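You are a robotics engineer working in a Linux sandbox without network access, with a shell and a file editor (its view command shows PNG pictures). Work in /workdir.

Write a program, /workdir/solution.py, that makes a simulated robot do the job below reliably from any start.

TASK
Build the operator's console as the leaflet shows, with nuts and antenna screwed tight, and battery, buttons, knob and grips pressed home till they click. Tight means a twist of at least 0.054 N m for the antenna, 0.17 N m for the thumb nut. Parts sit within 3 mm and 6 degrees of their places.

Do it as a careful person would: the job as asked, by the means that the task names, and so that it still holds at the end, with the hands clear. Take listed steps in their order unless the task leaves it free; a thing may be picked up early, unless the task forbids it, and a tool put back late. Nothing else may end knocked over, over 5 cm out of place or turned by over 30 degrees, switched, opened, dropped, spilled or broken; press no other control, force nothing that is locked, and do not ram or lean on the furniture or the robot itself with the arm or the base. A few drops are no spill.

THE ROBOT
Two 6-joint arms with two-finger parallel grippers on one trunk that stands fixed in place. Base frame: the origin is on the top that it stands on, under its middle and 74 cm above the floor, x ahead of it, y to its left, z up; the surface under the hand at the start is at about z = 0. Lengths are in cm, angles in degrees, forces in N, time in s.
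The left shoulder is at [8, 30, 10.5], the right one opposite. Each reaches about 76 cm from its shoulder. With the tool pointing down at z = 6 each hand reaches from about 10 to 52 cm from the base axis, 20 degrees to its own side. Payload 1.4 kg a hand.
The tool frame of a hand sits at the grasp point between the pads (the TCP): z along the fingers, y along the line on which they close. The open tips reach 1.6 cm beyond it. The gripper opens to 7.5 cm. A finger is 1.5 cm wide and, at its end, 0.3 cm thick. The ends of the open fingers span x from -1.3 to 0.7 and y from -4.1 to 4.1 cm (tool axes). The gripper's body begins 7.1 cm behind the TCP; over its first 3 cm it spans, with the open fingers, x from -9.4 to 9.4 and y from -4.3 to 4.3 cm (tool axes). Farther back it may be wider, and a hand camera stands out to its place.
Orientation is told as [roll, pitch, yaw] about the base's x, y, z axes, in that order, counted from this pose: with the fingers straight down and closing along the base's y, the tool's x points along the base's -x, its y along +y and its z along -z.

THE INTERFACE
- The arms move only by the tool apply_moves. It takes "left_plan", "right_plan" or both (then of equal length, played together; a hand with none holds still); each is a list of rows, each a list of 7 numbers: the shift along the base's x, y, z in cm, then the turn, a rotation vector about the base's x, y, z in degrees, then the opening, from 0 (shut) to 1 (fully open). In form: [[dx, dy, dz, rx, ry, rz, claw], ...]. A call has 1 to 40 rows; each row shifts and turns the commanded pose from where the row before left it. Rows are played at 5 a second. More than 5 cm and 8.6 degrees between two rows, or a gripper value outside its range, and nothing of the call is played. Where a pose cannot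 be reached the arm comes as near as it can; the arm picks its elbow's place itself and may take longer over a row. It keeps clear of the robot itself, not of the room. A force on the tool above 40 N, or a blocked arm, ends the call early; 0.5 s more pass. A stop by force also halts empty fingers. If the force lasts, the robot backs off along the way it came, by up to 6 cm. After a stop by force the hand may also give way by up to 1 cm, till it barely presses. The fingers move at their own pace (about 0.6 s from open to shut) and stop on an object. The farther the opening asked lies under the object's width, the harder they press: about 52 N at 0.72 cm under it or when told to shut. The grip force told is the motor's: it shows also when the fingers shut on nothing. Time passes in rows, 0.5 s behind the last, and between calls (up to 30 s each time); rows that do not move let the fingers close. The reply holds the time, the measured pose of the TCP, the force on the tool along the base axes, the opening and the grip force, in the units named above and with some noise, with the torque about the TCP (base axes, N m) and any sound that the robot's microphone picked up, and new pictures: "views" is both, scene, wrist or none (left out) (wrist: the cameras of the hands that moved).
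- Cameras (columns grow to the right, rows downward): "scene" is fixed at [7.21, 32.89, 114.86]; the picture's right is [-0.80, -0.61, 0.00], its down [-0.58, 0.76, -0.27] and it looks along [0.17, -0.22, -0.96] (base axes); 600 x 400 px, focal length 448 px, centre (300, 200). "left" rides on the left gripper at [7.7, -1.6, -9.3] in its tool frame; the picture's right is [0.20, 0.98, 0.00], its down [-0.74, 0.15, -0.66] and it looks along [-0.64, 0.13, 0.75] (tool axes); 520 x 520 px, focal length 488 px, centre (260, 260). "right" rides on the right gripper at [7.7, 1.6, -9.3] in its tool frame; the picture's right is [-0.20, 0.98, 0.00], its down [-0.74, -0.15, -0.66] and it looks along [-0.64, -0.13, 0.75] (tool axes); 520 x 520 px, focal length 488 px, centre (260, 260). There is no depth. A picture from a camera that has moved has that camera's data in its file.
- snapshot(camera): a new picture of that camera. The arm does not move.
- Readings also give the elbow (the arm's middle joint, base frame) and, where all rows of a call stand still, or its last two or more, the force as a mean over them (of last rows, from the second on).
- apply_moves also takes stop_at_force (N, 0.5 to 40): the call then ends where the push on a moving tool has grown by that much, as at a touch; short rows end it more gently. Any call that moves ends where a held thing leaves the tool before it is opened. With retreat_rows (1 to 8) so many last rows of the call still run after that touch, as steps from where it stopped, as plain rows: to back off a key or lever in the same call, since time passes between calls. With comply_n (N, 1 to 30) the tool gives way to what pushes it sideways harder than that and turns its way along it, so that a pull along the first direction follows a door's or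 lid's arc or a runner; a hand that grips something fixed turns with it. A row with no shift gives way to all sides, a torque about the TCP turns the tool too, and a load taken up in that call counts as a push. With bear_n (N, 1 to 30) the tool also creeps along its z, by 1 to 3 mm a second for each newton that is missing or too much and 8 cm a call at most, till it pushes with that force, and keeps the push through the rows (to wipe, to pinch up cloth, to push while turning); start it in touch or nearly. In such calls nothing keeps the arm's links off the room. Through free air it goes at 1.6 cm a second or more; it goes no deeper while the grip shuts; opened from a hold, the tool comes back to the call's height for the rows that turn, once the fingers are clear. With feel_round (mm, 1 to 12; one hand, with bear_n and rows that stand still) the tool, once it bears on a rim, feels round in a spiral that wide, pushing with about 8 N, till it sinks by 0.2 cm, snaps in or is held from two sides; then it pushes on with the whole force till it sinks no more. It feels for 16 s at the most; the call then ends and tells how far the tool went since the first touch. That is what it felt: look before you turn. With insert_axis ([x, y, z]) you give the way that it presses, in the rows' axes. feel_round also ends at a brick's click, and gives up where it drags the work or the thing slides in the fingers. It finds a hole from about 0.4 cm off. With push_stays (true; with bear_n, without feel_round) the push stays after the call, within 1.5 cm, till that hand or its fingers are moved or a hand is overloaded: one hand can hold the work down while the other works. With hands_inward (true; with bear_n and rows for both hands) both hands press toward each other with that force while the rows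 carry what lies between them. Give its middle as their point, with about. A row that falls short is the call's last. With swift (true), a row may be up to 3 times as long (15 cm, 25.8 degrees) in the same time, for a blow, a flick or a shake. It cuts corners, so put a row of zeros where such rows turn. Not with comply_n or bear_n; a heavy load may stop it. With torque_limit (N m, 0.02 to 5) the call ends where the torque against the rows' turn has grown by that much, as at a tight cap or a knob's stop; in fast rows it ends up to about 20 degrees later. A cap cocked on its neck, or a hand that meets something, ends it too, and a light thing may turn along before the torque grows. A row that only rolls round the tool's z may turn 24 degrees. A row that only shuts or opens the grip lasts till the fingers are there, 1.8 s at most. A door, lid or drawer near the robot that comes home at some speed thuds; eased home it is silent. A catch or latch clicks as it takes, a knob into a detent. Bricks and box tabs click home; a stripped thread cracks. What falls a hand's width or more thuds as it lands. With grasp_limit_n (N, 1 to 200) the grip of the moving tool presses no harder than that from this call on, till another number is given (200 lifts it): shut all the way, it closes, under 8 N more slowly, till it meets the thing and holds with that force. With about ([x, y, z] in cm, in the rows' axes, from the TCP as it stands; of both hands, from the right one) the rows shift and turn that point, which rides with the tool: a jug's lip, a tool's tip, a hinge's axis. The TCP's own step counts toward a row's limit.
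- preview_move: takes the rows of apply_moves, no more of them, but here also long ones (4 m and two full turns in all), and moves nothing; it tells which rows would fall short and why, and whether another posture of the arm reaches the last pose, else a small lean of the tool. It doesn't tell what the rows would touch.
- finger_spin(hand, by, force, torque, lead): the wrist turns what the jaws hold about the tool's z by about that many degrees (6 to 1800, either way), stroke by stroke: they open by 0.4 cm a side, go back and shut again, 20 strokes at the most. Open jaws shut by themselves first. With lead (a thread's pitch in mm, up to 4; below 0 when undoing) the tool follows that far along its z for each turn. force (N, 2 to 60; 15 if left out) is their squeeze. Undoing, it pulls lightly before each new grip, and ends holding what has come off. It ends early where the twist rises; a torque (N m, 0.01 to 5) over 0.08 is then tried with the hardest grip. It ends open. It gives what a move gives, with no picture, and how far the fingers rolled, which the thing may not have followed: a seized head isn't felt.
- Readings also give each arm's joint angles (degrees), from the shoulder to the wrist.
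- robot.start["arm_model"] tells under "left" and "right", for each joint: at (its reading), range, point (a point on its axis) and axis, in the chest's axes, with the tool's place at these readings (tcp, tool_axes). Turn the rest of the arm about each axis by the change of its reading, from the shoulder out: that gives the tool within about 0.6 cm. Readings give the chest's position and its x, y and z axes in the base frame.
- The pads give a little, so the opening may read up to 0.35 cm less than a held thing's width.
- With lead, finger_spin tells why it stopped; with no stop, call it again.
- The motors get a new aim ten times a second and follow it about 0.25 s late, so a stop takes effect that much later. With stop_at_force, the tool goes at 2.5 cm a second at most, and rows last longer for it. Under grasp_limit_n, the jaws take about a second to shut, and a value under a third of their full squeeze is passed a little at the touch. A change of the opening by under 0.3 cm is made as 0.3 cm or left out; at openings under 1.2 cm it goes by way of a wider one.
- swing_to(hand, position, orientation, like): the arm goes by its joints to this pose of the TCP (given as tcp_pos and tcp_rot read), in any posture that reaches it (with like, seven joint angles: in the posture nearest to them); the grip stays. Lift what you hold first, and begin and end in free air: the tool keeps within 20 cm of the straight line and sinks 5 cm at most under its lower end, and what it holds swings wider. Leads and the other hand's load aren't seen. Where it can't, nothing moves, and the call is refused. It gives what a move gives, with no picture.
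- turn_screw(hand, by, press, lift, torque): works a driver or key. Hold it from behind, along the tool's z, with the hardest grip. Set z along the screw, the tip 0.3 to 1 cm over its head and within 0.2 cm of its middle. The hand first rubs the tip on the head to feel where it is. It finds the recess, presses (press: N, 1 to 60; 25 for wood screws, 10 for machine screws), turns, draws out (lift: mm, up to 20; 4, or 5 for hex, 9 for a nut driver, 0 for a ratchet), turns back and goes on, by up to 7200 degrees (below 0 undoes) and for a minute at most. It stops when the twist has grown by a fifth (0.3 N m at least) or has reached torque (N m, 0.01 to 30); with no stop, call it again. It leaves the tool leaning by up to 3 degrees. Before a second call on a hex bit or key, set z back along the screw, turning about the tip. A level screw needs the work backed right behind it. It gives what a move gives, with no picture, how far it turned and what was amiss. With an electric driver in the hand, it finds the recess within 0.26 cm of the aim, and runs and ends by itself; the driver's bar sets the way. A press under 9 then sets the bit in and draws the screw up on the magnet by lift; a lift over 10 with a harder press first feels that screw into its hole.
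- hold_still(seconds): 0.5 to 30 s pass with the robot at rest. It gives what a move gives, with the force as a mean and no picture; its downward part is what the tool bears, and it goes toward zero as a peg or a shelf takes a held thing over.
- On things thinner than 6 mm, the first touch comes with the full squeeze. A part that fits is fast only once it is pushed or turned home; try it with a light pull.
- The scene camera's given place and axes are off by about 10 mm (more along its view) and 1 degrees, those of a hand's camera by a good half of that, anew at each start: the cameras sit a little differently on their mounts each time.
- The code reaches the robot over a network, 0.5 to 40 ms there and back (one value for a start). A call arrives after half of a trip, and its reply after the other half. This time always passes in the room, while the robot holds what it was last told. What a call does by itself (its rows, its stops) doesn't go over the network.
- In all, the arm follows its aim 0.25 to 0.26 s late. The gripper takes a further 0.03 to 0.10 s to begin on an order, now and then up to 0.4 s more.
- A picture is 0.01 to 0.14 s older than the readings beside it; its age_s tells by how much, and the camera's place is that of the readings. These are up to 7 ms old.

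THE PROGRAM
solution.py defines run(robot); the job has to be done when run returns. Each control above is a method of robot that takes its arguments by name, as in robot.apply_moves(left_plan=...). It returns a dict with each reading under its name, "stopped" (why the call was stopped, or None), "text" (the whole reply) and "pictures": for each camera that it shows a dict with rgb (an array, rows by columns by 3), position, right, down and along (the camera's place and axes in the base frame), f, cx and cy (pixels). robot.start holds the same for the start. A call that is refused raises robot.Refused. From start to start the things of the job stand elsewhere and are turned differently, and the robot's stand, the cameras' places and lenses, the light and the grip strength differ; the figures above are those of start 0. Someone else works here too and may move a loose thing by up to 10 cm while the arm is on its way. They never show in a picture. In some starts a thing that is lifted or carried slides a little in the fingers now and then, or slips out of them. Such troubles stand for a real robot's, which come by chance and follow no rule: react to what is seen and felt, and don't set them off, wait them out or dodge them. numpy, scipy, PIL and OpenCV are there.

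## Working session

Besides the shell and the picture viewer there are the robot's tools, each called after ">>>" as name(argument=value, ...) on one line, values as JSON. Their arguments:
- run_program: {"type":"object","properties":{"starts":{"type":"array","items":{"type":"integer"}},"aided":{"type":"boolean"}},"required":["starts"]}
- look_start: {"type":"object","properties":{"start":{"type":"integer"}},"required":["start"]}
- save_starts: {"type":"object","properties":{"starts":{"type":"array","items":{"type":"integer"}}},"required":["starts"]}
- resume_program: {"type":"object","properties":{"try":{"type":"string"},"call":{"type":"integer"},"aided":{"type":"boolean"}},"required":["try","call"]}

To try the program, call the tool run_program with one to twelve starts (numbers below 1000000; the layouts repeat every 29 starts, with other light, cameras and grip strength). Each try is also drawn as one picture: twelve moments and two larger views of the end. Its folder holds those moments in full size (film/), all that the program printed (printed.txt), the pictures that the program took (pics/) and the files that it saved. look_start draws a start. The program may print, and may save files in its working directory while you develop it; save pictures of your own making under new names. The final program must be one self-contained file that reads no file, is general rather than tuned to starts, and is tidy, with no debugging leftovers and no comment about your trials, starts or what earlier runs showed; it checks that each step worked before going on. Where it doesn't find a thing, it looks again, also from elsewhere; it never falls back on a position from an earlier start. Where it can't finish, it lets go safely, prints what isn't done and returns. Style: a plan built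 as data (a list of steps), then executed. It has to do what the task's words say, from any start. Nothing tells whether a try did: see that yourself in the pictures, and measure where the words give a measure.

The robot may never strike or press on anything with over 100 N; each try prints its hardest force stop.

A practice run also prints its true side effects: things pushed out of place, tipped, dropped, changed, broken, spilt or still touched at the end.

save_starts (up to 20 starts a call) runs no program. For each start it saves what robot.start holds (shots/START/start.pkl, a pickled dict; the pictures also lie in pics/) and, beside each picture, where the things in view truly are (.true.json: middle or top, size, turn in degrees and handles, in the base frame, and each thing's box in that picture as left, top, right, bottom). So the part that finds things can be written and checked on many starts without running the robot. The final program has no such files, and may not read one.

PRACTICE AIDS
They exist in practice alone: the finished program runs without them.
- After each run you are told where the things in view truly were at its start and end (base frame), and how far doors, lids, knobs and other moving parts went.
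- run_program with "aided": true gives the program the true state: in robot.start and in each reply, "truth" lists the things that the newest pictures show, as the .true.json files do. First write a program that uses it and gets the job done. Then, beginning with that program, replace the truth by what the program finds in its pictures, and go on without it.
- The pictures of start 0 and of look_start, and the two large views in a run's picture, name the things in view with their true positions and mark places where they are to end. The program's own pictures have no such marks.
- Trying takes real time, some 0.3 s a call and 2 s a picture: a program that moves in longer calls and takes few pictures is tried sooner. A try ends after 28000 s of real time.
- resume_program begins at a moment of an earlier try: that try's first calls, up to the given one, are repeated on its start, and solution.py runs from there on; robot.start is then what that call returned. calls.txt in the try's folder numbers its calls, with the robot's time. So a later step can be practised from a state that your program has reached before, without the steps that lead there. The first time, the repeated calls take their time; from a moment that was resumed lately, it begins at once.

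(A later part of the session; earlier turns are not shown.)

```bash
cd /workdir; cat src/e_world.py
```

```text
# ----------------------------------------------------------------------------------------------
# The world: one Kalman filter holds the errors of both arms and the places of all things
# ----------------------------------------------------------------------------------------------

OFFSETS, SLACK, MOUNT, STAND = (np.arange(6) + 6 * part for part in range(4))
ARM_DOUBT = np.r_[[2, 2, 2, 2.5, 2.5, 3], [0.08, 0.04, 0.05, 0.08, 0.08, 0.1],
                  [0.45, 0.45, 0.8, 0.5, 0.5, 0.5], [0.25, 0.25, 0.5, 0.5, 0.8, 0.1]]
FLAT, PERCH, YAWS = [0, 1, 5], [2, 3, 4], range(0, 360, 18)
VAGUE = np.diag([0.5, 0.5, 0.5, 3, 3, 3])


class Thing:
    """Its place is x, y and yaw on the table or, once fitted, in the case; rest is its pose on that place.

    Its perch tells how that place is raised and tilted, which it can be where the thing has fallen onto others.
    A small thing counts as tumbled from when something went wrong with it until it is seen to stand upright.
    """

    def __init__(self, kind, slots):
        self.kind, self.slots, self.perch = kind, slots[:3], slots[3:]
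        self.rest, self.parent, self.step, self.known = np.eye(4), None, None, False
        self.failures, self.tumbled = [], False

    def upset(self):
        self.tumbled = len(self.kind.rests) > 1


def perch_doubt(shape, rest):
    return np.array([0.25 + shape.size / 20, 6, 6]) * (shape.bottom(rest) > 0.1)


class World:
    def __init__(self):
        kinds = [kind for kind in KINDS.values() for _ in range(kind.count)]
        first = 2 * len(ARM_DOUBT)
        self.things = [Thing(kind, first + 6 * number + np.arange(6)) for number, kind in enumerate(kinds)]
        self.case, self.leaflet, self.hints = *self.things[:2], {name: [] for name in KINDS}
        self.cov = np.diag(np.r_[ARM_DOUBT, ARM_DOUBT, np.ones(6 * len(kinds))] ** 2)
        self.state = np.zeros(len(self.cov))

    def forget(self, slots, values, spreads):
        self.cov[slots, :] = self.cov[:, slots] = 0
        self.state[slots], self.cov[slots, slots] = values, np.square(spreads)

    def loosen(self, slots, spreads):
        self.cov[slots, slots] += np.square(spreads)

    def put(self, thing, place, spreads=(3, 3, 20), rest=None, parent=None):
        thing.rest, thing.parent, thing.known = np.eye(4) if rest is None else rest, parent, True
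        thing.failures = []
        self.forget(thing.slots, place, spreads)
        self.forget(thing.perch, 0, 0 if parent else perch_doubt(thing.kind.shape, thing.rest))

    def lose(self, thing, near):
        """A thing is not where it was thought to be; the search for it will begin near that place."""
        thing.known, thing.parent, thing.step = False, None, None
        thing.upset()
        self.hints[thing.kind.name].append((2.0, near))

    def ground(self, thing):
        (x, y, yaw), perch = self.state[thing.slots], self.state[thing.perch]
        return (self.ground(thing.parent) if thing.parent else np.eye(4)) @ nudge([x, y, *perch, 0]) @ pose(yaw=yaw)

    def frame(self, thing):
        return self.ground(thing) @ thing.rest

    def loose(self, name, known=True):
        return [thing for thing in self.things if thing.kind.name == name and thing.known == known and not thing.parent]

    def place_leaflet(self, glimpses):
        """Stands the leaflet, facing the robot, where it meets most glimpses of paper and fewest of the bare table."""
        eyes, rays, votes = map(np.concatenate, zip(*glimpses))
        places = []
        for ground in (pose([x, 0, 0], yaw=yaw) for x in np.arange(42, 70, 0.5) for yaw in range(-104, -75, 2)):
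            starts, ways = carry(inv(ground @ EASEL), eyes), rays @ (ground @ EASEL)[:3, :3]
            along, up, _ = (starts - ways * starts[:, 2:] / np.minimum(ways[:, 2:], -1e-6)).T
            weights = votes * (up > 0) * (up < SHEET[1]) * (starts[:, 2] > 0)
            sums = np.convolve(np.histogram(along, np.arange(-70, 71), weights=weights)[0], np.ones(SHEET[0]), "same")
            places.append((sums.max(), ground @ pose([sums.argmax() - 70, 0, 0])))
        ground = max(places, key=lambda place: place[0])[1]
        self.put(self.leaflet, [*ground[:2, 3], yaw_of(ground)], (1, 1, 2))

    def slopes(self, arm, frame, thing=None):
        """How the pose of a frame, as the arm's camera sees it, changes with each entry of the state."""
        slopes = np.zeros((6, len(self.state)))
        _, pivots, axes = arm.chain.links(arm.true(arm.link))
        local = inv(frame) @ arm.stand()
        axes = axes @ local[:3, :3].T
        joints = np.c_[np.radians(np.cross(carry(local, pivots), axes)), axes].T
        slopes[:, arm.slots] = -np.c_[joints, joints, transfer(frame, arm.camera()), transfer(frame, arm.stand())]
        while thing:
            about = self.ground(thing) @ pose(yaw=-self.state[thing.slots[2]])
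            slopes[:, np.r_[thing.slots, thing.perch]] = transfer(frame, about)[:, FLAT + PERCH]
            thing = thing.parent
        return slopes

    def learn(self, slopes, doubt, step, gained):
        """Takes in a fit that began with this doubt and moved its pose by step."""
        link = self.cov @ slopes.T
        self.state += link @ np.linalg.solve(doubt, step)
        self.cov -= link @ np.linalg.solve(np.eye(6) + gained @ doubt, gained) @ link.T
        self.cov = (self.cov + self.cov.T) / 2


def model_doubt(shape, frame, lying):
    """What a fit cannot tell, because a shape is never quite the thing: mostly its distance and its tilt."""
    ray, swings = carry(inv(frame), [0, 0, 0]) - shape.middle, transfer(np.eye(4), pose(shape.middle))[:, 3:]
    doubt = np.diag(np.r_[[0.012] * 3, [0.06 + 1.5 / shape.size] * 3] ** 2) + swings @ swings.T * 25 * lying
    doubt[:3, :3] += np.outer(ray, ray) * (0.002 + 0.025 / shape.size) ** 2
    return doubt


class Match:
    """A shape fitted to a picture: from a guess with the given doubt, or from the likeliest of some starts.

    Glints hide some edges of a part that lies, so the bar is lower for that.
    """

    def __init__(self, picture, shape, guess, doubt, others, starts=()):
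        lying = shape.size < 10 and guess[:3, 2] @ picture.up < 0.8
        self.doubt, self.bar = doubt + model_doubt(shape, guess, lying), 0.72 if lying else 1.0
        ray = carry(guess, shape.middle) @ guess[:3, :3]
        blur = picture.focal / max(norm(ray), 8) * np.sqrt(np.linalg.eigvalsh(doubt[:3, :3])[-1])
        deep = 3 * np.sqrt(unit(ray) @ doubt[:3, :3] @ unit(ray))
        slid, fits = [slide(picture, shape, start, 10, deep, others) for start in starts], []
        if not starts and blur > 2.5:
            count = round(np.sqrt(doubt[5, 5]) / 2.5) if shape.size > 15 else 0
            slid = [slide(picture, shape, guess @ pose(yaw=4 * turns), 3 * blur, deep, others)
                    for turns in range(-count, count + 1)]
        for start, _ in sorted(slid, key=lambda result: -result[1])[:3] + [(guess, 0)] * (not starts):
            if all(result[1] < 0.65 for result in fits):
                fits.append(fit(picture, shape, guess, self.doubt, others, start))
        self.frame, self.edges, self.gained = max(fits, key=lambda result: result[1])
        self.step = step_of(inv(guess) @ self.frame)
        self.surprise = float(self.step @ np.linalg.solve(self.doubt, self.step))
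        self.sight = Sight(picture, shape, self.frame, others)
        self.merit = self.edges * self.sight.likeness * np.exp(-self.surprise / 60)
        near = norm(carry(self.frame, shape.middle) - carry(guess, shape.middle)) < 0.9
        self.good = (self.edges > 0.5 * self.bar and self.sight.likeness > 0.15 and self.surprise < 30
                     and (near or self.merit > 0.3))

    def convinces(self, kind, alone=0.4):
        """Whether the fit is good enough for a thing that was not expected there, with this share of table round it."""
        if not self.good or self.merit < 0.38 * self.bar or self.sight.likeness < 0.4:
            return False
        if kind.shape.size > 10:
            return self.sight.area > 10000 and self.sight.share > 0.35 * kind.vague
        return self.edges > 0.58 * self.bar and self.sight.share > 0.7 and self.sight.alone >= alone


class Look:
    """Brings the world up to date with one picture of a hand's camera."""

    def __init__(self, world, arm, data):
        self.world, self.arm, self.seen, self.holding, self.oriented = world, arm, {}, False, False
        self.picture = picture = Picture(data, arm.gains)
        picture.up = arm.camera()[2, :3]
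        world.forget(arm.slots[SLACK], 0, ARM_DOUBT[SLACK])
        world.loosen(arm.slots[OFFSETS], [0.02] * 6)
        world.loosen(world.case.slots, [0.02, 0.02, 0.05])
        hand = fingers(arm.opening)
        if not arm.mounted:
            self.find_fingers(hand)
        picture.hand = [(hand, inv(arm.mount()))]
        if arm.held:
            self.holding = self.follow_held()
            picture.hand.append((arm.held.kind.pinched(arm.opening), arm.hold))

    def body(self, thing):
        shape = thing.kind.pinched(self.arm.opening) if thing is self.arm.pinching else thing.kind.shape
        return shape, inv(self.arm.camera()) @ self.world.frame(thing)

    def around(self, shape, frame, things):
        """Those of the things that overlap a shape in the picture."""
        box = self.picture.frames(shape, frame)
        bodies = [self.body(thing) for thing in things if thing.known and box]
        boxes = [self.picture.frames(*body) for body in bodies]
        return [body for body, other in zip(bodies, boxes)
                if other and (other[0] < box[1] + 10).all() and (other[1] > box[0] - 10).all()]

    def scene(self, thing):
        body = self.body(thing)
        return *body, self.around(*body, [other for other in self.world.things if other is not thing])

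    def find_fingers(self, hand):
        """Where the fingers appear tells how the camera sits on the hand."""
        slopes = np.zeros((6, len(self.world.state)))
        slopes[:, self.arm.slots[MOUNT]] = -transfer(np.eye(4), self.arm.mount())
        match = Match(self.picture, hand, inv(self.arm.mount()), slopes @ self.world.cov @ slopes.T, [])
        note("fingers", self.arm.name, match.edges, match.surprise, match.step)  #dbg
        if match.edges > 0.62 and match.surprise < 30:
            self.world.learn(slopes, match.doubt, match.step, match.gained)
            self.arm.mounted = True

    def taken(self, thing):
        """The pose, in the camera's frame, of a thing that the fingers have shut on and may have tipped a little."""
        if self.track(thing, 0.15):
            return self.body(thing)[1]
        shape, frame, others = self.scene(thing)
        about = transfer(frame, inv(self.arm.mount()) @ pose(PAD))
        level, tipped = (Match(self.picture, shape, frame, about * np.square(spreads) @ about.T, others)
                         for spreads in ([0.15, 0.15, 0.1, 0.5, 0.5, 2], [0.15, 0.15, 0.1, 5, 3, 3]))
        match = tipped if tipped.edges > max(level.edges + 0.08, 0.6 * tipped.bar) else level
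        note("  taken", level.edges, tipped.edges, match.sight.likeness, match.surprise, match.step)  #dbg
        return match.frame if match.edges > 0.43 * match.bar and match.surprise < 20 else None

    def follow_held(self):
        """Checks that the part is still in the fingers, and takes note where it has slid in them."""
        arm = self.arm
        shape = arm.held.kind.pinched(arm.opening)
        others = self.around(shape, arm.hold, self.world.things)
        about = transfer(arm.grip(), pose(PAD))
        match = None
        for scale in (1, 4):
            doubt = about @ np.diag((scale * np.array([0.03, 0.02, 0.08, 0.3, 2.0, 0.3])) ** 2) @ about.T
            wider = Match(self.picture, shape, arm.hold, doubt, others)
            note("  held", scale, "edges", wider.edges, "like", wider.sight.likeness, "surprise", wider.surprise, wider.step)  #dbg
            if not match or (wider.edges > match.edges + 0.12 and wider.surprise < 30):
                match = wider
            if match.edges > 0.75:
                break
        if match.edges < 0.42 or abs(arm.opening - arm.width) > 0.6:
            pad = inv(arm.grip()) @ pose(PAD)
            swings = [pad @ pose(axes=turn([0, lean, 0])) @ inv(pad) for lean in range(-21, 22, 7)]
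            starts = [arm.hold @ swing @ pose(-drop * UP) for swing in swings for drop in np.arange(0, 3.6, 0.5)]
            doubt = about @ np.diag(np.square([0.7, 0.1, 0.7, 2, 10, 4])) @ about.T + np.diag(np.eye(6)[2] * 2)
            wider = Match(self.picture, shape, arm.hold, doubt, others, starts)
            note("  held wide edges", wider.edges, "like", wider.sight.likeness, "surprise", wider.surprise, wider.step)  #dbg
            if wider.edges > max(0.5, match.edges + 0.15) and wider.merit > 0.2:
                match = wider
        corners = [self.picture.project(carry(frame, shape.corners)) for frame in (arm.hold, match.frame)]
        drift = np.linalg.norm(corners[0] - corners[1], axis=1)[self.picture.inside(corners[0])].mean()
        if match.edges > 0.5:
            drift > 2.2 and note("SLID", shape.size, drift, match.step)  #dbg
            arm.hold, arm.width = match.frame if drift > 2.2 else arm.hold, arm.opening
        return match.edges > 0.15 and arm.opening > 0.25 and abs(arm.opening - arm.width) < 0.6

    def track(self, thing, shift=0.0, starts=()):
        """Fits a known thing where it should be, or within shift of that; forgets it where it has gone.

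        A large fitted part is a mark of the console. Once one has placed the console, lesser ones may not shift it.
        """
        world = self.world
        shape, frame, others = self.scene(thing)
        sight, mark = Sight(self.picture, shape, frame, others), thing.parent and shape.size > 8
        least = 0 if mark else 0.3 if shift else 0.5
        if sight.area < 200 or (sight.share < least and sight.area < 5000) or norm(frame[:3, 3]) > 65:
            return False
        slopes = world.slopes(self.arm, world.frame(thing), thing)
        slots = np.r_[(world.case if mark else thing).slots, self.arm.slots[SLACK]]
        spreads = np.r_[shift, shift, min(10, 60 / shape.size) * shift, [0 if self.seen else min(shift, 0.5)] * 6]
        leeway = np.c_[slopes[:, slots] * spreads, VAGUE * thing.kind.vague]
        match = Match(self.picture, shape, frame, slopes @ world.cov @ slopes.T + leeway @ leeway.T, others, starts)
        match.good |= thing is self.arm.pinching and match.edges > 0.55 and match.surprise < 50
        note("  track", thing.kind.name, shift, "edges", match.edges, "like", match.sight.likeness, "surprise", match.surprise, "share", sight.share, "bare", sight.bare, match.step[:3], match.good)  #dbg
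        console, again = bool(mark) or thing is world.case, not thing.parent
        if console:
            again = not self.oriented and (not mark or match.edges > 0.5 or sight.area > 30000)
        if match.good:
            world.loosen(slots, spreads)
            world.learn(slopes, match.doubt, match.step, match.gained)
            self.seen[thing] = match
            self.oriented |= console
            self.arm.oriented |= console
        elif again and not shift:
            return self.track(thing, 0.3 if mark else 0.7)
        elif sight.bare > 0.6 and not thing.parent and thing is not world.case:
            thing.known = False
        return match.good

    def gauge(self, thing):
        """Fits a part that may not be down on its seat."""
        shape, frame, others = self.scene(thing)
        slopes = self.world.slopes(self.arm, self.world.frame(thing), thing)
        doubt = slopes @ self.world.cov @ slopes.T + np.diag(np.square([0, 0, 0.3, 2, 2, 0]))
        match = Match(self.picture, shape, frame, doubt, others)
        note("GAUGE", thing.kind.name, "edges", match.edges, "like", match.sight.likeness, "surprise", match.surprise, "share", match.sight.share, match.step)  #dbg
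        return match

    def track_all(self):
        """Tracks what is in view, first the parts of the console that show most."""
        things = [thing for thing in self.world.things
                  if thing.known and thing is not self.world.leaflet and self.picture.frames(*self.body(thing))]
        for thing in sorted(things, key=lambda one: -Sight(self.picture, *self.scene(one)).area * (not one.kind.vague)):
            self.track(thing)

    def on_table(self, pixels, height):
        camera = self.arm.camera()
        rays = self.picture.rays(pixels) @ camera[:3, :3].T
        return camera[:3, 3] + rays * (height - camera[2, 3]) / np.minimum(rays[..., 2:], -0.05)

    def glimpses(self):
        """Lines of sight, each with a vote: for paper, or against it where the table shows."""
        picture, camera = self.picture, self.arm.camera()
        paper = (likeness(picture.smooth[::12, ::12], PAPER) > 0.4) & ~picture.bare[::12, ::12]
        votes = (paper - 2.0 * picture.bare[::12, ::12]) * (1 - picture.cover(picture.hand)[::12, ::12])
        rays = picture.rays(12 * np.argwhere(votes)[:, ::-1]) @ camera[:3, :3].T
        return np.broadcast_to(camera[:3, 3], rays.shape), rays, votes[votes != 0]

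    def height_doubt(self):
        slopes = self.world.slopes(self.arm, pose(self.on_table(self.picture.centre, 0)))[2]
        return np.sqrt(slopes @ self.world.cov @ slopes)

    def place_of(self, frame, rest):
        """The place on the table that a pose in the camera's frame stands for."""
        ground = frame @ inv(rest)
        return [*self.on_table(self.picture.project(ground[:3, 3]), 0)[:2], yaw_of(self.arm.camera() @ ground)]

    def blobs(self, mask, things):
        """The patches of a mask that are neither hand, leaflet nor one of the things, largest first, with outlines."""
        picture, leaflet = self.picture, self.world.leaflet
        taken = picture.cover([*picture.hand, *map(self.body, [*things, *[leaflet] * leaflet.known])])
        taken = cv2.dilate(taken, np.ones((9, 9), np.uint8)) > 0
        mask = cv2.morphologyEx((mask & ~taken).astype(np.uint8), cv2.MORPH_OPEN, np.ones((3, 3), np.uint8))
        free = cv2.erode((~taken).astype(np.uint8), np.ones((5, 5), np.uint8), borderValue=0) > 0
        count, labels, stats, _ = cv2.connectedComponentsWithStats(mask)
        for number in sorted(range(1, count), key=lambda number: -stats[number, 4]):
            if stats[number, 4] > 120:
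                blob = (labels == number).astype(np.uint8)
                outline = max(cv2.findContours(blob, cv2.RETR_EXTERNAL, cv2.CHAIN_APPROX_NONE)[0], key=len)[:, 0]
                yield np.argwhere(blob)[:, ::-1], outline, free[outline[:, 1], outline[:, 0]]

    def guesses(self, kind, rests, pixels, outline, free):
        """The poses, in the camera's frame, in which a thing in one of these rests could have made the patch."""
        shape, whole, perch = kind.shape, free.mean() > 0.9 and len(rests) == 1, perch_doubt(kind.shape, rests[0])[0]
        deep, under = 2.5 * self.height_doubt() + perch, self.seen if perch else ()
        chords = np.roll(self.on_table(outline, 1), -8, 0) - self.on_table(outline, 1)
        square = np.degrees(np.angle(((chords[:, 0] + 1j * chords[:, 1]) ** 4)[free & np.roll(free, -8)].sum())) / 4
        yaws = square + np.arange(0, kind.period or 1, 90)
        yaws = np.r_[yaws - 22, yaws, yaws + 22] if kind.period and shape.size < 16 else yaws
        for rest, yaw in product(rests, YAWS if len(rests) > 1 and shape.size < 10 else yaws):
            spot = self.on_table(pixels.mean(0), 0.7 * carry(rest, shape.middle)[2] + 0.3 * shape.bottom(rest))
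            frame = inv(self.arm.camera()) @ pose([*spot[:2], 0], yaw=yaw) @ rest
            area = Sight(self.picture, shape, frame).area
            if (0.3 if whole else 0.2) * area < len(pixels) < 2.2 * area:
                reach = shape.size * (0.18 if whole else 0.32) * self.picture.focal / norm(frame[:3, 3])
                yield *slide(self.picture, shape, frame, reach, deep, self.around(shape, frame, under)), rest

    def try_out(self, kind, place, rest, others):
        """Fits a kind of thing in a rest, close to a place on the table."""
        ground = pose([*place[:2], 0], yaw=place[2])
        slopes = self.world.slopes(self.arm, ground @ rest)
        spreads = [0.5, 0.5, *perch_doubt(kind.shape, rest), min(12, 80 / kind.shape.size)]
        leeway = transfer(ground @ rest, ground @ pose(UP * kind.shape.bottom(rest))) * spreads
        doubt = slopes @ self.world.cov @ slopes.T + leeway @ leeway.T + VAGUE ** 2 * kind.vague
        frame = inv(self.arm.camera()) @ ground @ rest
        return Match(self.picture, kind.shape, frame, doubt, self.around(kind.shape, frame, others), [frame])

    def identify(self, kind, rests, pixels, outline, free):
        """The best fits of a kind to a patch, or to what the patch has of its colours, each with its rest."""
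        every = len(pixels) // 1500 + 1
        colours = self.picture.smooth[pixels[::every, 1], pixels[::every, 0]]
        similar = np.repeat(likeness(colours[:, None], 0.85 * kind.palette).max(1) > 0.4, every)[:len(pixels)]
        pixels = pixels if similar.mean() > 0.55 else pixels[similar]
        guesses = self.guesses(kind, rests, pixels, outline, free) if len(pixels) >= 120 else []
        for frame, _, rest in sorted(guesses, key=lambda guess: -guess[1])[:8 if len(rests) > 1 else 3]:
            yield self.try_out(kind, self.place_of(frame, rest), rest, self.seen), rest

    def attitudes(self, thing):
        """Each way in which a thing might stand or lie where it is: how well it fits, its place and its rest."""
        others, spot = [other for other in self.world.things if other is not thing], self.world.state[thing.slots[:2]]
        for rest, yaw in product(pose(UP * thing.kind.shape.bottom(thing.rest)) @ thing.kind.rests, YAWS):
            match = self.try_out(thing.kind, [*spot, yaw], rest, others)
            edges = Edges(self.picture, thing.kind.shape, match.frame)
            score = match.merit * match.edges * np.sqrt(edges.trust @ np.minimum(edges.strength, 80))
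            yield score, self.place_of(match.frame, rest), rest

    def seek(self, thing):
        """Looks for a thing that has come to rest on others, where its colours show in place of theirs."""
        picture, kind, camera, found = self.picture, thing.kind, self.arm.camera(), []
        grid = 4 * np.indices(picture.size // 4).T.reshape(-1, 2) + 1.5
        depth, colour, shade, _ = picture.cast([self.body(other) for other in self.seen], grid)
        floors = np.nan_to_num(camera[2, 3] + depth * (picture.rays(grid) @ camera[2, :3]), posinf=0, neginf=0)
        maps = cv2.resize(np.c_[colour * shade, floors].reshape(*picture.size[::-1] // 4, 4), picture.size)
        similar = likeness(picture.smooth[..., None, :], 0.85 * kind.palette).max(-1)
        odd = (similar > likeness(picture.smooth, maps[..., :3]) + 0.1) & (similar > 0.3) & ~picture.bare
        for blob in self.blobs(odd, [other for other in self.seen if other.kind.shape.size < 10]):
            floor = np.quantile(maps[blob[0][:, 1], blob[0][:, 0], 3], 0.25)
            rests = pose(UP * floor) @ kind.rests
            if kind.shape.size > 10:
                rests = [kind.shape.resting(turn([*tilt, 0]), floor + 0.5) for tilt in product((0, -12, 12), repeat=2)]
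            found += self.identify(kind, rests, *blob) if floor > 0.1 or kind.shape.size > 10 else []
        note(" SEEK", kind.name, [f"{m.merit:.2f} {m.edges:.2f} {m.sight.likeness:.2f} {m.sight.share:.2f} t{tilt_of(r):.0f} {(camera @ m.frame)[:3, 3].round(1)}" for m, r in sorted(found, key=lambda e: -e[0].merit)[:2]])  #dbg
        match, rest = max(found, key=lambda entry: entry[0].merit, default=(None, None))
        if match and match.convinces(kind, 0):
            self.world.put(thing, self.place_of(match.frame, rest), (10, 10, 60), rest)
            self.track(thing, starts=[match.frame])

    def discover(self):
        """Finds out what the patches are that nothing accounts for."""
        tried = set()
        while blob := next((one for one in self.blobs(~self.picture.bare, self.seen) if len(one[0]) not in tried), None):
            tried.add(len(blob[0]))
            spot = self.on_table(blob[0].mean(0), 0)
            if norm(spot - self.arm.camera()[:3, 3]) < 60 and spot[0] < 66:
                self.explain(blob)

    def explain(self, blob):
        world, found, spot = self.world, [], self.on_table(blob[0].mean(0), 0)[:2]
        for kind in KINDS.values():
            missing = [thing for thing in world.things if thing.kind is kind and thing not in self.seen
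                       and not thing.parent and thing not in (self.arm.held, world.leaflet)]
            if missing:
                tumbled = any(thing.tumbled and thing.known * norm(world.state[thing.slots[:2]] - spot) < 10
                              for thing in missing)
                found += [(match.merit * (1.35 if tumbled else 1), match, rest, missing)
                          for match, rest in self.identify(kind, kind.rests[:None if tumbled else 1], *blob)]
        note(" blob", len(blob[0]), self.on_table(blob[0].mean(0), 0)[:2], [(e[3][0].kind.name, f'{e[1].merit:.2f} {e[1].edges:.2f} {e[1].sight.share:.2f}') for e in sorted(found, key=lambda e: -e[0])[:3]])  #dbg
        if not found:
            return
        odds, match, rest, missing = max(found, key=lambda entry: entry[0])
        kind, place = missing[0].kind, self.place_of(match.frame, rest)
        rival = max((entry[0] for entry in found if entry[3][0].kind is not kind), default=0)
        ways = {one: norm(world.state[one.slots[:2]] - place[:2]) if one.known else 3 for one in missing}
        thing = min(ways, key=ways.get)
        grazed = kind.shape.size < 10 and unit(match.frame[:3, 3]) @ self.picture.up > -0.65
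        if match.convinces(kind) and odds > max(1.25 * rival, 0.55 * (ways[thing] > 13)) and not grazed:
            note(" FOUND", thing.kind.name, np.array(place), thing.known and world.state[thing.slots])  #dbg
            world.put(thing, place, (10, 10, 60), rest)
            thing.tumbled |= tilt_of(rest) > 1
            self.track(thing, starts=[match.frame])
        elif match.merit > 0.15:
            world.hints[kind.name].append((match.merit * (0.3 + match.sight.share), place))
```

```bash
cd /workdir; cat src/i_job.py
```

```text
# ----------------------------------------------------------------------------------------------
# The job
# ----------------------------------------------------------------------------------------------

LOOKOUTS = [(31, 8), (13, 11), (46, 8), (47, 26), (33, 25), (22, 32), (13, 50), (30, 46), (47, 44), (44, 58), (28, 60)]
SIDELONG = [turn([0, 0, bearing]) @ turn([0, 36, 0]) @ -UP for bearing in (0, 120, 240)]
PITCH, IDLE_TWIST = 0.1, 0.05


class Job:
    def __init__(self, robot):
        self.robot, self.world = robot, World()
        self.arms = [Arm(robot, self.world, name) for name in ("left", "right")]
        self.arms[0].other, self.arms[1].other = self.arms[::-1]
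        self.wall = max(45, robot.start["left_tcp_pos"][1] + 8)

    def begin(self):
        for arm in self.arms:
            self.look(arm, self.robot.start)
            arm.swing(arm.q)
        glimpses = [look.glimpses() for look in self.survey()]
        for end in (-30, 30):
            self.world.place_leaflet(glimpses)
            if look := self.view(carry(self.world.ground(self.world.leaflet), [end, 0, 0])):
                glimpses.append(look.glimpses())
        self.world.place_leaflet(glimpses)
        for name in ("case", "ball in its dish"):
            with suppress(Trouble):
                self.find(name)

    def room(self, arm, but=None):
        return Room(arm, self.wall, but)

    def look(self, arm, reply=None, touching=False):
        reply = reply if reply and arm.name in reply.get("pictures", {}) else self.robot.snapshot(camera=arm.name)
        look = Look(self.world, arm, reply["pictures"][arm.name])
        look.track_all()
        if arm.held and not look.holding and (arm.opening < 0.25 or not touching):
            shown(look)  #dbg
            raise Trouble("the part has moved in the fingers")
        look.discover()
        if self.world.case.known:
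            self.wall = self.world.frame(self.world.case)[1, 3] + 58
        shown(look)  #dbg
        return look

    def cloud(self, arm):
        cloud = hand_cloud(max(arm.opening, arm.claw * WIDEST))
        return np.vstack([cloud, part_cloud(arm.held.kind, arm.grip())]) if arm.held else cloud

    def drive(self, arm, goal, level=CRUISE, **options):
        room, cloud = self.room(arm), self.cloud(arm)
        path = room.route(arm.link, goal, cloud, level)
        if path is None:
            first, second = room.route(arm.link, PARK, cloud, level), room.route(PARK, goal, cloud, level)
            if first is None or second is None:
                raise Trouble("there is no free way for the arm")
            path = first + second
        return arm.move(path, **options)

    def park(self, arm, turns=(45, 25, 0)):
        """Folds an arm away, turned outward as far as the wall allows."""
        postures = PARK - np.outer(turns, np.eye(6)[0])
        goal = postures[np.append(self.room(arm).clearance(postures, self.cloud(arm))[:-1] > 2.5, True).argmax()]
        if np.abs(arm.link - goal).max() > 5:
            try:
                self.drive(arm, goal)
            except Trouble:
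                if arm.held or arm.height(PAD) < 6:
                    raise
                arm.swing(goal)

    def travel(self, arm, goal, level=CRUISE):
        """Moves an arm to a posture, with the other one out of the way, and looks."""
        self.park(arm.other)
        return self.look(arm, self.drive(arm, goal, level, views="wrist"))

    def view(self, spot, distance=34.0, arms=(), way=-UP):
        """Looks down on a spot of the table, with the nearer hand if none is named."""
        spot = np.array([*spot[:2], 0.0])
        arms = arms or sorted(self.arms, key=lambda one: -one.side * spot[1])[:1 if abs(spot[1]) > 12 else 2]
        for aside, arm, scale in product((0, 4, 8), arms, (1, 0.85, 1.15)):
            posture = self.room(arm).viewpoint(spot, scale * distance, way, aside)
            if posture is not None:
                arm.claw = 1.0
                with suppress(Trouble):
                    return self.travel(arm, posture)
        note("NO VIEW", spot)  #dbg
        return None

    def survey(self, shift=0.0):
        """Yields looks at the table, side by side and from the middle outward."""
        for side in (1, -1):
            for x, y in LOOKOUTS:
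                middle = self.world.state[self.world.case.slots[1]] if self.world.case.known else 0
                if abs(side * y - middle) < 56 and (look := self.view([x + shift, side * (y + shift)])):
                    yield look

    def find(self, name):
        """The loose things of a kind; where one has fallen or none is known it looks again, and from elsewhere."""
        world = self.world

        def missing():
            return [thing for thing in world.loose(name, False) if thing.tumbled or not world.loose(name)]

        for shift in (0, -5, 4):
            for way in (-UP, -UP, *SIDELONG):
                if world.hints[name] and world.loose(name, False):
                    world.hints[name].sort(key=lambda hint: hint[0])
                    self.view(world.hints[name].pop()[1], 27, way=way)
            world.hints[name].clear()
            looks = self.survey(shift)
            while missing() and (look := next(looks, None)):
                if shift and missing():
                    look.seek(missing()[0])
            for thing in missing():
                thing.upset()
        if not world.loose(name):
            raise Trouble(f"the {name} is nowhere to be seen")
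        return world.loose(name)

    def inspect(self, thing):
        """Looks at a thing from three sides to tell whether it stands, or how it lies."""
        looks = (self.view(self.world.state[thing.slots], 26, way=way) for way in SIDELONG)
        fits = [list(look.attitudes(thing)) for look in looks if look]
        best = max(zip(*fits), key=lambda alike: sum(score for score, _, _ in alike), default=[(0, None, None)])
        score, place, rest = max(best, key=lambda one: one[0])
        rank(self, thing, fits)  #dbg
        if score < 6:
            self.world.lose(thing, self.world.state[thing.slots])
            raise Trouble(f"the {thing.kind.name} cannot be made out")
        failures = thing.failures
        self.world.put(thing, place, (0.3, 0.3, 5), rest)
        thing.failures, thing.tumbled = failures, tilt_of(rest) > 1
        return thing

    def orient(self, arm):
        """Finds the console again for an arm that has missed it: either of the two may be off its place."""
        world, arm.oriented = self.world, False
        for distance, doubt in ((34, 0), (38, 0.3), (30, 0.6), (40, 1)):
            if not arm.oriented:
                world.loosen(np.r_[world.case.slots, arm.slots[OFFSETS]], doubt * np.r_[3, 3, 8, [1] * 6])
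                self.view(world.frame(world.case)[:2, 3], distance, [arm])

    def base(self, step):
        """The thing that a step's part goes onto, and the part's place on it."""
        bases = [thing for thing in self.world.things if thing.kind.name == step.base and (thing.step or step.base == "case")]
        base = min(bases, key=lambda thing: norm(np.subtract(step.place, thing.step.place)) if thing.step else 0)
        return base, np.subtract(step.place, base.step.place if base.step else 0)

    def seat(self, step):
        base, place = self.base(step)
        return self.world.ground(base) @ pose([*place, step.seat])

    def home_in(self, arm, target, point, gap, tolerance, lever=0.0):
        """Hovers gap above the pose target(), so that lowering the shoulder alone lands a point of the tool there."""
        look = None
        for count in range(7):
            goal = target()
            height = carry(goal, point)[2]
            miss = norm(arm.miss(goal, point, lever))
            tilt = tilt_of(goal @ inv(arm.tool(arm.lowered(arm.link, point, height))))
            far = arm.height(point) > height + gap + 0.6
            astray = miss > (0.5 if lever else 0.75) or tilt > (1.5 if far else 3 + 0.5 * count)
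            note("  home", miss * 10, "over", arm.height(point) - height, "tilt", tilt)  #dbg
            if look and not astray and miss < 1.3 * tolerance and arm.height(point) > height + 0.15:
                break
            if astray:
                hover = arm.lowered(arm.posture(goal, arm.link)[0], point, height + gap)
                arm.move(self.room(arm).column(hover, arm.height(point) - height - gap)[::-1], 0.3)
            if not -0.25 < arm.height(point) - height - gap < 0.45:
                arm.sink(point, height + gap)
            if look:
                with suppress(Unreachable):
                    arm.trim(goal, point, lever, tolerance)
            look = self.look(arm)
        return look

    def hover(self, grip, frame, rise=6.5):
        """Looks at a pose of a part from above, with the hand ready for a grip on it."""
        grip.arm.claw = grip.opening / WIDEST
        return self.travel(grip.arm, self.room(grip.arm).column(grip.arm.posture(frame @ grip.tool)[0], rise)[-1])

    def pick(self, thing, grip):
        arm, world, kind = grip.arm, self.world, thing.kind
        before = world.frame(thing)
        thing.failures.append((self.arms.index(arm), (before @ grip.tool)[:3, :3]))
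        if not any(thing in self.hover(grip, before, rise).seen for rise in (6.5, 4.0) if thing.known):
            world.lose(thing, before[:2, 3])

        def target():
            step = step_of(inv(before) @ world.frame(thing))
            if not thing.known or norm(step[:3]) > 2 or norm(step[3:]) > 30:
                thing.failures = thing.failures[:-1]
                raise Trouble(f"the {kind.name} is not where it was")
            return world.frame(thing) @ grip.tool

        if np.isinf(rate(self.room(arm, thing), target(), grip.opening, 1.5, -0.1)):
            raise Trouble(f"something is in the way of the {kind.name}")
        self.home_in(arm, target, PAD, 0.6, 0.08, 2.0 if kind.period or thing.tumbled else 0.0)
        self.look(arm, arm.settle(PAD, carry(target(), PAD)[2], views="wrist"))
        if norm(arm.miss(target(), PAD, 0)) > 0.45:
            raise Trouble(f"the fingers are not round the middle of the {kind.name}")
        arm.pinch(thing)
        if not kind.period and not thing.tumbled:
            world.state[thing.slots[2]] += yaw_of(inv(world.frame(thing)) @ arm.tool() @ pose(axes=DOWN))
        look = Look(world, arm, self.robot.snapshot(camera=arm.name)["pictures"][arm.name])
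        hold = look.taken(thing)
        if hold is None or abs(arm.opening - grip.width) > (1.1 if kind.soft else 0.6):
            raise Trouble(f"the fingers have not taken the {kind.name} properly")
        arm.held, arm.hold, thing.known = thing, hold, False
        arm.felt, arm.width = np.zeros(3), arm.opening
        note("GRIP", kind.name, arm.name, "opening", arm.opening, "pad in part", carry(inv(arm.grip()), PAD), "off", step_of(inv(grip.tool) @ inv(arm.grip())))  #dbg
        shown(look)  #dbg

    def bring(self, arm, frame, rise):
        """Carries the held part to rise above a pose or one that is as good; returns the turn between the two."""
        kind = arm.held.kind
        yaws = np.arange(0, 360, kind.period or 10)
        turns = np.array([pose(axes=turn(yaw * frame[2, :3])) for yaw in yaws])
        for _ in range(4):
            room, grip = self.room(arm), arm.grip()
            tools = frame @ turns @ inv(grip)
            costs = np.min([rate(room, pose(UP * lift) @ tools, arm.opening + LET_GO, min(rise, 2.5) - lift) + 20 * lift
                            for lift in (0, 0.4)], axis=0)
            if not np.isfinite(costs.min()):
                raise Trouble("the hand cannot get there with this grip")
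            if arm.held.tumbled:
                costs += 0.3 * np.abs(wrap(yaws))
            elif kind.tight:
                costs -= 0.2 * np.cumprod([np.roll(np.isfinite(costs), count) for count in range(20)], axis=0).sum(0)
            best = costs.argmin()
            self.travel(arm, room.column(arm.posture(tools[best])[0], rise)[-1], 3)
            if norm(step_of(inv(grip) @ arm.grip()) / [1, 1, 1, 10, 10, 10]) < 0.5:
                return turns[best]
        raise Trouble("the part keeps sliding in the fingers")

    def let_go(self, arm):
        """Opens the fingers, rises and looks down."""
        arm.held = None
        if arm.pinching:
            arm.spread(LET_GO + (arm.pinching.kind.widths[0] if arm.pinching.kind.soft else arm.opening + 0.2))
        return self.look(arm, arm.move(self.room(arm).column(arm.link, 6.5)[1:], 0.4, views="wrist"))

    def set_down(self, arm, frame):
        thing = arm.held
        frame = frame @ self.bring(arm, frame, 2.5)
        point = arm.grip()[:3, 3]
        arm.move(self.room(arm).column(arm.posture(frame @ inv(arm.grip()), arm.link)[0], 2)[::-1], 0.2, False)
        arm.sink(point, frame[2, 3] - 0.2, 2)
        arm.relax()
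        there = arm.tool() @ arm.grip()
        self.world.put(thing, [*there[:2, 3], yaw_of(there)], (0.3, 0.3, 3))
        if thing.tumbled:
            self.world.lose(thing, there[:2, 3])
        self.let_go(arm)

    def plan(self, step):
        """The best way to a step's seat for one of its parts; where there is none, the parts get a closer look."""
        for gape in GAPES:
            things = [thing for thing in self.world.things if thing.step == step] or self.find(step.part)
            things = [thing for thing in things if not thing.tumbled] or [self.inspect(max(things, key=lambda one: one.rest[2, 3]))]
            if any(feet_near(self.world.frame(thing)) for thing in things):
                for arm in self.arms:
                    self.park(arm)
            plan = min((Planner([self.room(arm, thing) for arm in self.arms], thing, self.seat(step), step, gape)
                        for thing in things), key=lambda one: one.cost)
            note("PLAN", step.part, plan.cost, plan.grip.arm.name, plan.frame[:2, 3], "lean", np.degrees(np.arcsin(-plan.grip.tool[2, :2])), None if plan.relay is None else plan.relay[:2, 3], gape)  #dbg
            if np.isfinite(plan.cost):
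                return plan
            self.view(plan.frame[:2, 3], 27)
        raise Trouble(f"no grip suits the {step.part}")

    def fetch(self, step):
        """Takes a step's part in a grip with which it can be fitted; returns the arm that has it."""
        for _ in range(6):
            plan = self.plan(step)
            arm = plan.grip.arm
            if step.gate and plan.relay is None:
                arm.oriented = False
                self.hover(plan.grip, self.seat(step))
                if not arm.oriented:
                    raise Astray(arm)
            self.pick(plan.thing, plan.grip)
            if plan.relay is None:
                return arm
            self.set_down(arm, plan.relay)
        raise Trouble(f"the {step.part} cannot be brought to its place")

    def engage(self, arm, step):
        """Brings the held part into its pocket or onto its pin. A first touch beside a pin's middle tells its height."""
        thing, lever, arm.oriented = arm.held, arm.held.kind.lever, bool(step.gate)
        turned = self.bring(arm, self.seat(step), max(step.entry + 1.8, step.gate + 2.4) - step.seat)

        def approach(height, aside, gap, tolerance):
            def target():
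                return self.seat(step) @ turned @ pose(UP * (height - step.seat)) @ inv(arm.grip()) @ pose([0, aside, 0])
            self.home_in(arm, target, arm.grip()[:3, 3], gap, tolerance, lever)
            if not arm.oriented:
                raise Astray(arm)

        def sunk():
            """How far under the entry the part seems to have got."""
            self.look(arm, arm.play([arm.aim], views="wrist"), True)
            note("SUNK", step.part, aside, "below entry", step.entry - arm.level(), step_of(inv(self.seat(step) @ turned) @ arm.tool() @ arm.grip()))  #dbg
            tell(self, arm.reply, [step.part])  #dbg
            return step.entry - arm.level()

        if step.gate:
            approach(step.gate, 0, 1.1, 0.15)
            arm.sink(arm.grip()[:3, 3], step.gate - 0.7)
        asides = [0.55, -0.65] if step.base != "case" or step.action == "screw" else []
        least, arm.clicked = 0.45, False
        for _ in range(6):
            aside = asides.pop(0) if asides else 0
            approach(step.entry, aside, 0.6, 0.12 if aside else 0.05)
            reach, force = (0.5, 3) if aside else (0.4 if step.action == "screw" else 0.8, 4)
            arm.sink(arm.grip()[:3, 3], step.entry - reach, force)
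            under = sunk()
            if not (aside or arm.clicked or under > least) and arm.wiggle(lever):
                under, least = sunk(), -np.inf
            beside = norm((arm.tool() @ arm.grip() - self.seat(step))[:2, 3]) > 0.85
            if arm.clicked or under > least and not (aside or beside):
                base, place = self.base(step)
                rest = pose(UP * (step.entry - under))
                self.world.put(thing, [*place, yaw_of(turned)], (0.06, 0.06, 0.3 + 0.8 / max(lever, 1)), rest, base)
                thing.step, thing.known = step, False
                return
            if under < (0.35 if aside else least):
                ray, asides = unit(arm.hold[:3, 3]), []
                arm.felt += ray * (under - 0.06) / (arm.camera()[2, :3] @ ray)
            least = 0.23
            arm.sink(arm.grip()[:3, 3], step.entry + 0.7)
        raise Trouble(f"the {step.part} does not go in")

    def lay(self, arm, step):
        kind = arm.held.kind
        for _ in range(3):
            arm.push(max(arm.level() - step.seat, 0), 3)
            reply = arm.reply  #dbg
            note("PUSH lay", step_of(inv(self.seat(step)) @ arm.tool() @ arm.grip()), reply[arm.name + "_force"])  #dbg
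            tell(self, reply, [step.part])  #dbg
            if kind.soft or arm.level() < step.seat + 0.45:
                return
            arm.push(0.2, 3)
            if not arm.wiggle(kind.lever):
                break
        arm.held.step = None
        raise Trouble(f"the {step.part} does not go down")

    def press(self, arm, step):
        for force in (8, 14, 17, 20):
            if arm.clicked:
                return
            arm.push(0.2, force, upright=force > 14)
            reply = arm.reply  #dbg
            note("PUSH", force, step_of(inv(self.seat(step)) @ arm.tool() @ arm.grip()), reply[arm.name + "_force"])  #dbg
            tell(self, reply, [step.part])  #dbg
        if not arm.clicked:
            arm.held.step = None
            raise Trouble(f"the {step.part} does not click")

    def stroke(self, arm, point, twists, enough, pace):
        """Turns what the hand grips as far as the wrist goes, a little at a time; returns the angle and the twist."""
        postures, done, twist = arm.orbit(arm.tool(), carry(arm.tool(), point), -1)[1:], 0, 0.0
        while done < len(postures) and twist < enough:
            part = postures[done:done + (1 if twist > 0.05 else pace)]
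            twists.append(arm.move(part, 0.95, False)[arm.name + "_torque"][2])
            done, twist = done + len(part), twists[-1] - np.median(twists)
            note("SPUN", done * NOTCH, "twist", twist, twists[-1], arm.reply[arm.name + "_force"], "pad", arm.height(PAD))  #dbg
            tell(self, arm.reply, ["thumb nut", "antenna"])  #dbg
        return done * NOTCH, twist

    def regrip(self, arm, thing):
        """Opens the fingers round a part on its thread, turns them back and shuts them again."""
        width, height = arm.opening, thing.rest[2, 3] + thing.kind.level
        arm.relax()
        arm.held = None
        arm.spread(width + 2.0)

        def target():
            yaw = yaw_of(arm.tool() @ pose(axes=DOWN))
            return pose([*self.world.ground(thing)[:2, 3], height], turn([0, 0, yaw]) @ DOWN) @ pose(-PAD)

        look = self.look(arm, arm.move(arm.orbit(target(), carry(target(), PAD), 1), free=False, views="wrist"))
        note("SPUN back", carry(arm.tool(), PAD) - carry(target(), PAD), "rest", thing.rest[2, 3])  #dbg
        look.gauge(thing)  #dbg
        if abs(arm.height(PAD) - height) > 0.25:
            arm.settle(PAD, height)
        arm.trim(target(), PAD, 0, 0.15)
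        arm.pinch(thing)
        note("SPUN grip", carry(arm.tool(), PAD) - carry(target(), PAD), arm.opening)  #dbg
        if abs(arm.opening - width) > 0.35:
            raise Trouble(f"the fingers have missed the {thing.kind.name}")

    def screw(self, arm, step):
        thing, point, twists = arm.held, arm.grip()[:3, 3], [IDLE_TWIST] * 5
        enough, height = thing.kind.tight + 0.11, thing.rest[2, 3]
        arm.relax()
        for _ in range(120):
            angle, twist = self.stroke(arm, point, twists, enough, 4 if height > step.seat + 0.17 else 2)
            height -= PITCH * angle / 360
            thing.rest[2, 3], point = max(height, step.seat), PAD
            note("STROKE", angle, height, twist)  #dbg
            if twist >= enough:
                return
            if height < step.seat - 0.5:
                break
            self.regrip(arm, thing)
        raise Trouble(f"the {step.part} does not get tight")

    def leave(self, arm, thing):
        """Lets go of a fitted part and checks, by how far the hand got and by a picture, that it is down on its seat."""
        step = thing.step
        felt = arm.level() - step.seat if step.action == "lay" and not thing.kind.soft else 0.0
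        arm.relax()
        look = self.let_go(arm)
        thing.rest[2, 3], thing.known = step.seat, True
        match = look.gauge(thing)
        if match.edges < 0.45:
            match = (self.view(self.seat(step)[:2, 3], 30) or look).gauge(thing)
        if match.edges < 0.3 and step.action == "lay":
            self.world.lose(thing, self.seat(step)[:2, 3])
            raise Trouble(f"the {step.part} is not in its place")
        if felt + match.step[2] > 0.8:
            raise Trouble(f"the {step.part} is not down on its seat")

    def install(self, step):
        """Does one step of the plan, anew from what is seen where something goes wrong; tells whether it is done."""
        for _ in range(8):
            try:
                arm = self.fetch(step)
                thing = arm.held
                if not thing.step:
                    self.engage(arm, step)
                getattr(self, step.action)(arm, step)
                self.leave(arm, thing)
                tell(self, arm.reply, [step.part])  #dbg
                note("DONE", step.part)  #dbg
                return True
            except (Trouble, self.robot.Refused) as trouble:
                note("TROUBLE", str(trouble))  #dbg
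                self.recover(step)
                if isinstance(trouble, Astray):
                    self.orient(*trouble.args)
        return False

    def recover(self, step):
        """Leaves the hands empty and in free air."""
        for arm in self.arms:
            thing = arm.held
            if arm.pinching:
                with suppress(Trouble):
                    arm.relax()
            if thing and not thing.step:
                places = free_places(self.room(arm), thing.kind, [arm], arm.tool()[:2, 3])
                for frame in [*islice(places, 6), self.world.ground(thing)]:
                    with suppress(Trouble):
                        if arm.held and arm.opening > 0.25 and self.look(arm):
                            self.set_down(arm, frame @ thing.kind.shape.resting(thing.rest[:3, :3]) if thing.tumbled else frame)
                if arm.held:
                    self.world.lose(thing, arm.tool()[:2, 3])
            if arm.pinching or arm.height(PAD) < CRUISE:
                with suppress(Trouble):
                    self.let_go(arm)
        for thing in self.world.things:
            thing.known |= thing.step == step
            if thing.kind.name == step.part and not thing.parent:
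                thing.upset()


def run(robot):
    job, undone = Job(robot), list(PLAN)
    job.begin()
    while undone and job.world.case.known and job.install(undone[0]):
        undone.pop(0)
    for arm in job.arms:
        with suppress(Trouble, robot.Refused):
            job.park(arm)
    print("Not done: " + ", ".join(step.part for step in undone) if undone else "The console is built.")
```

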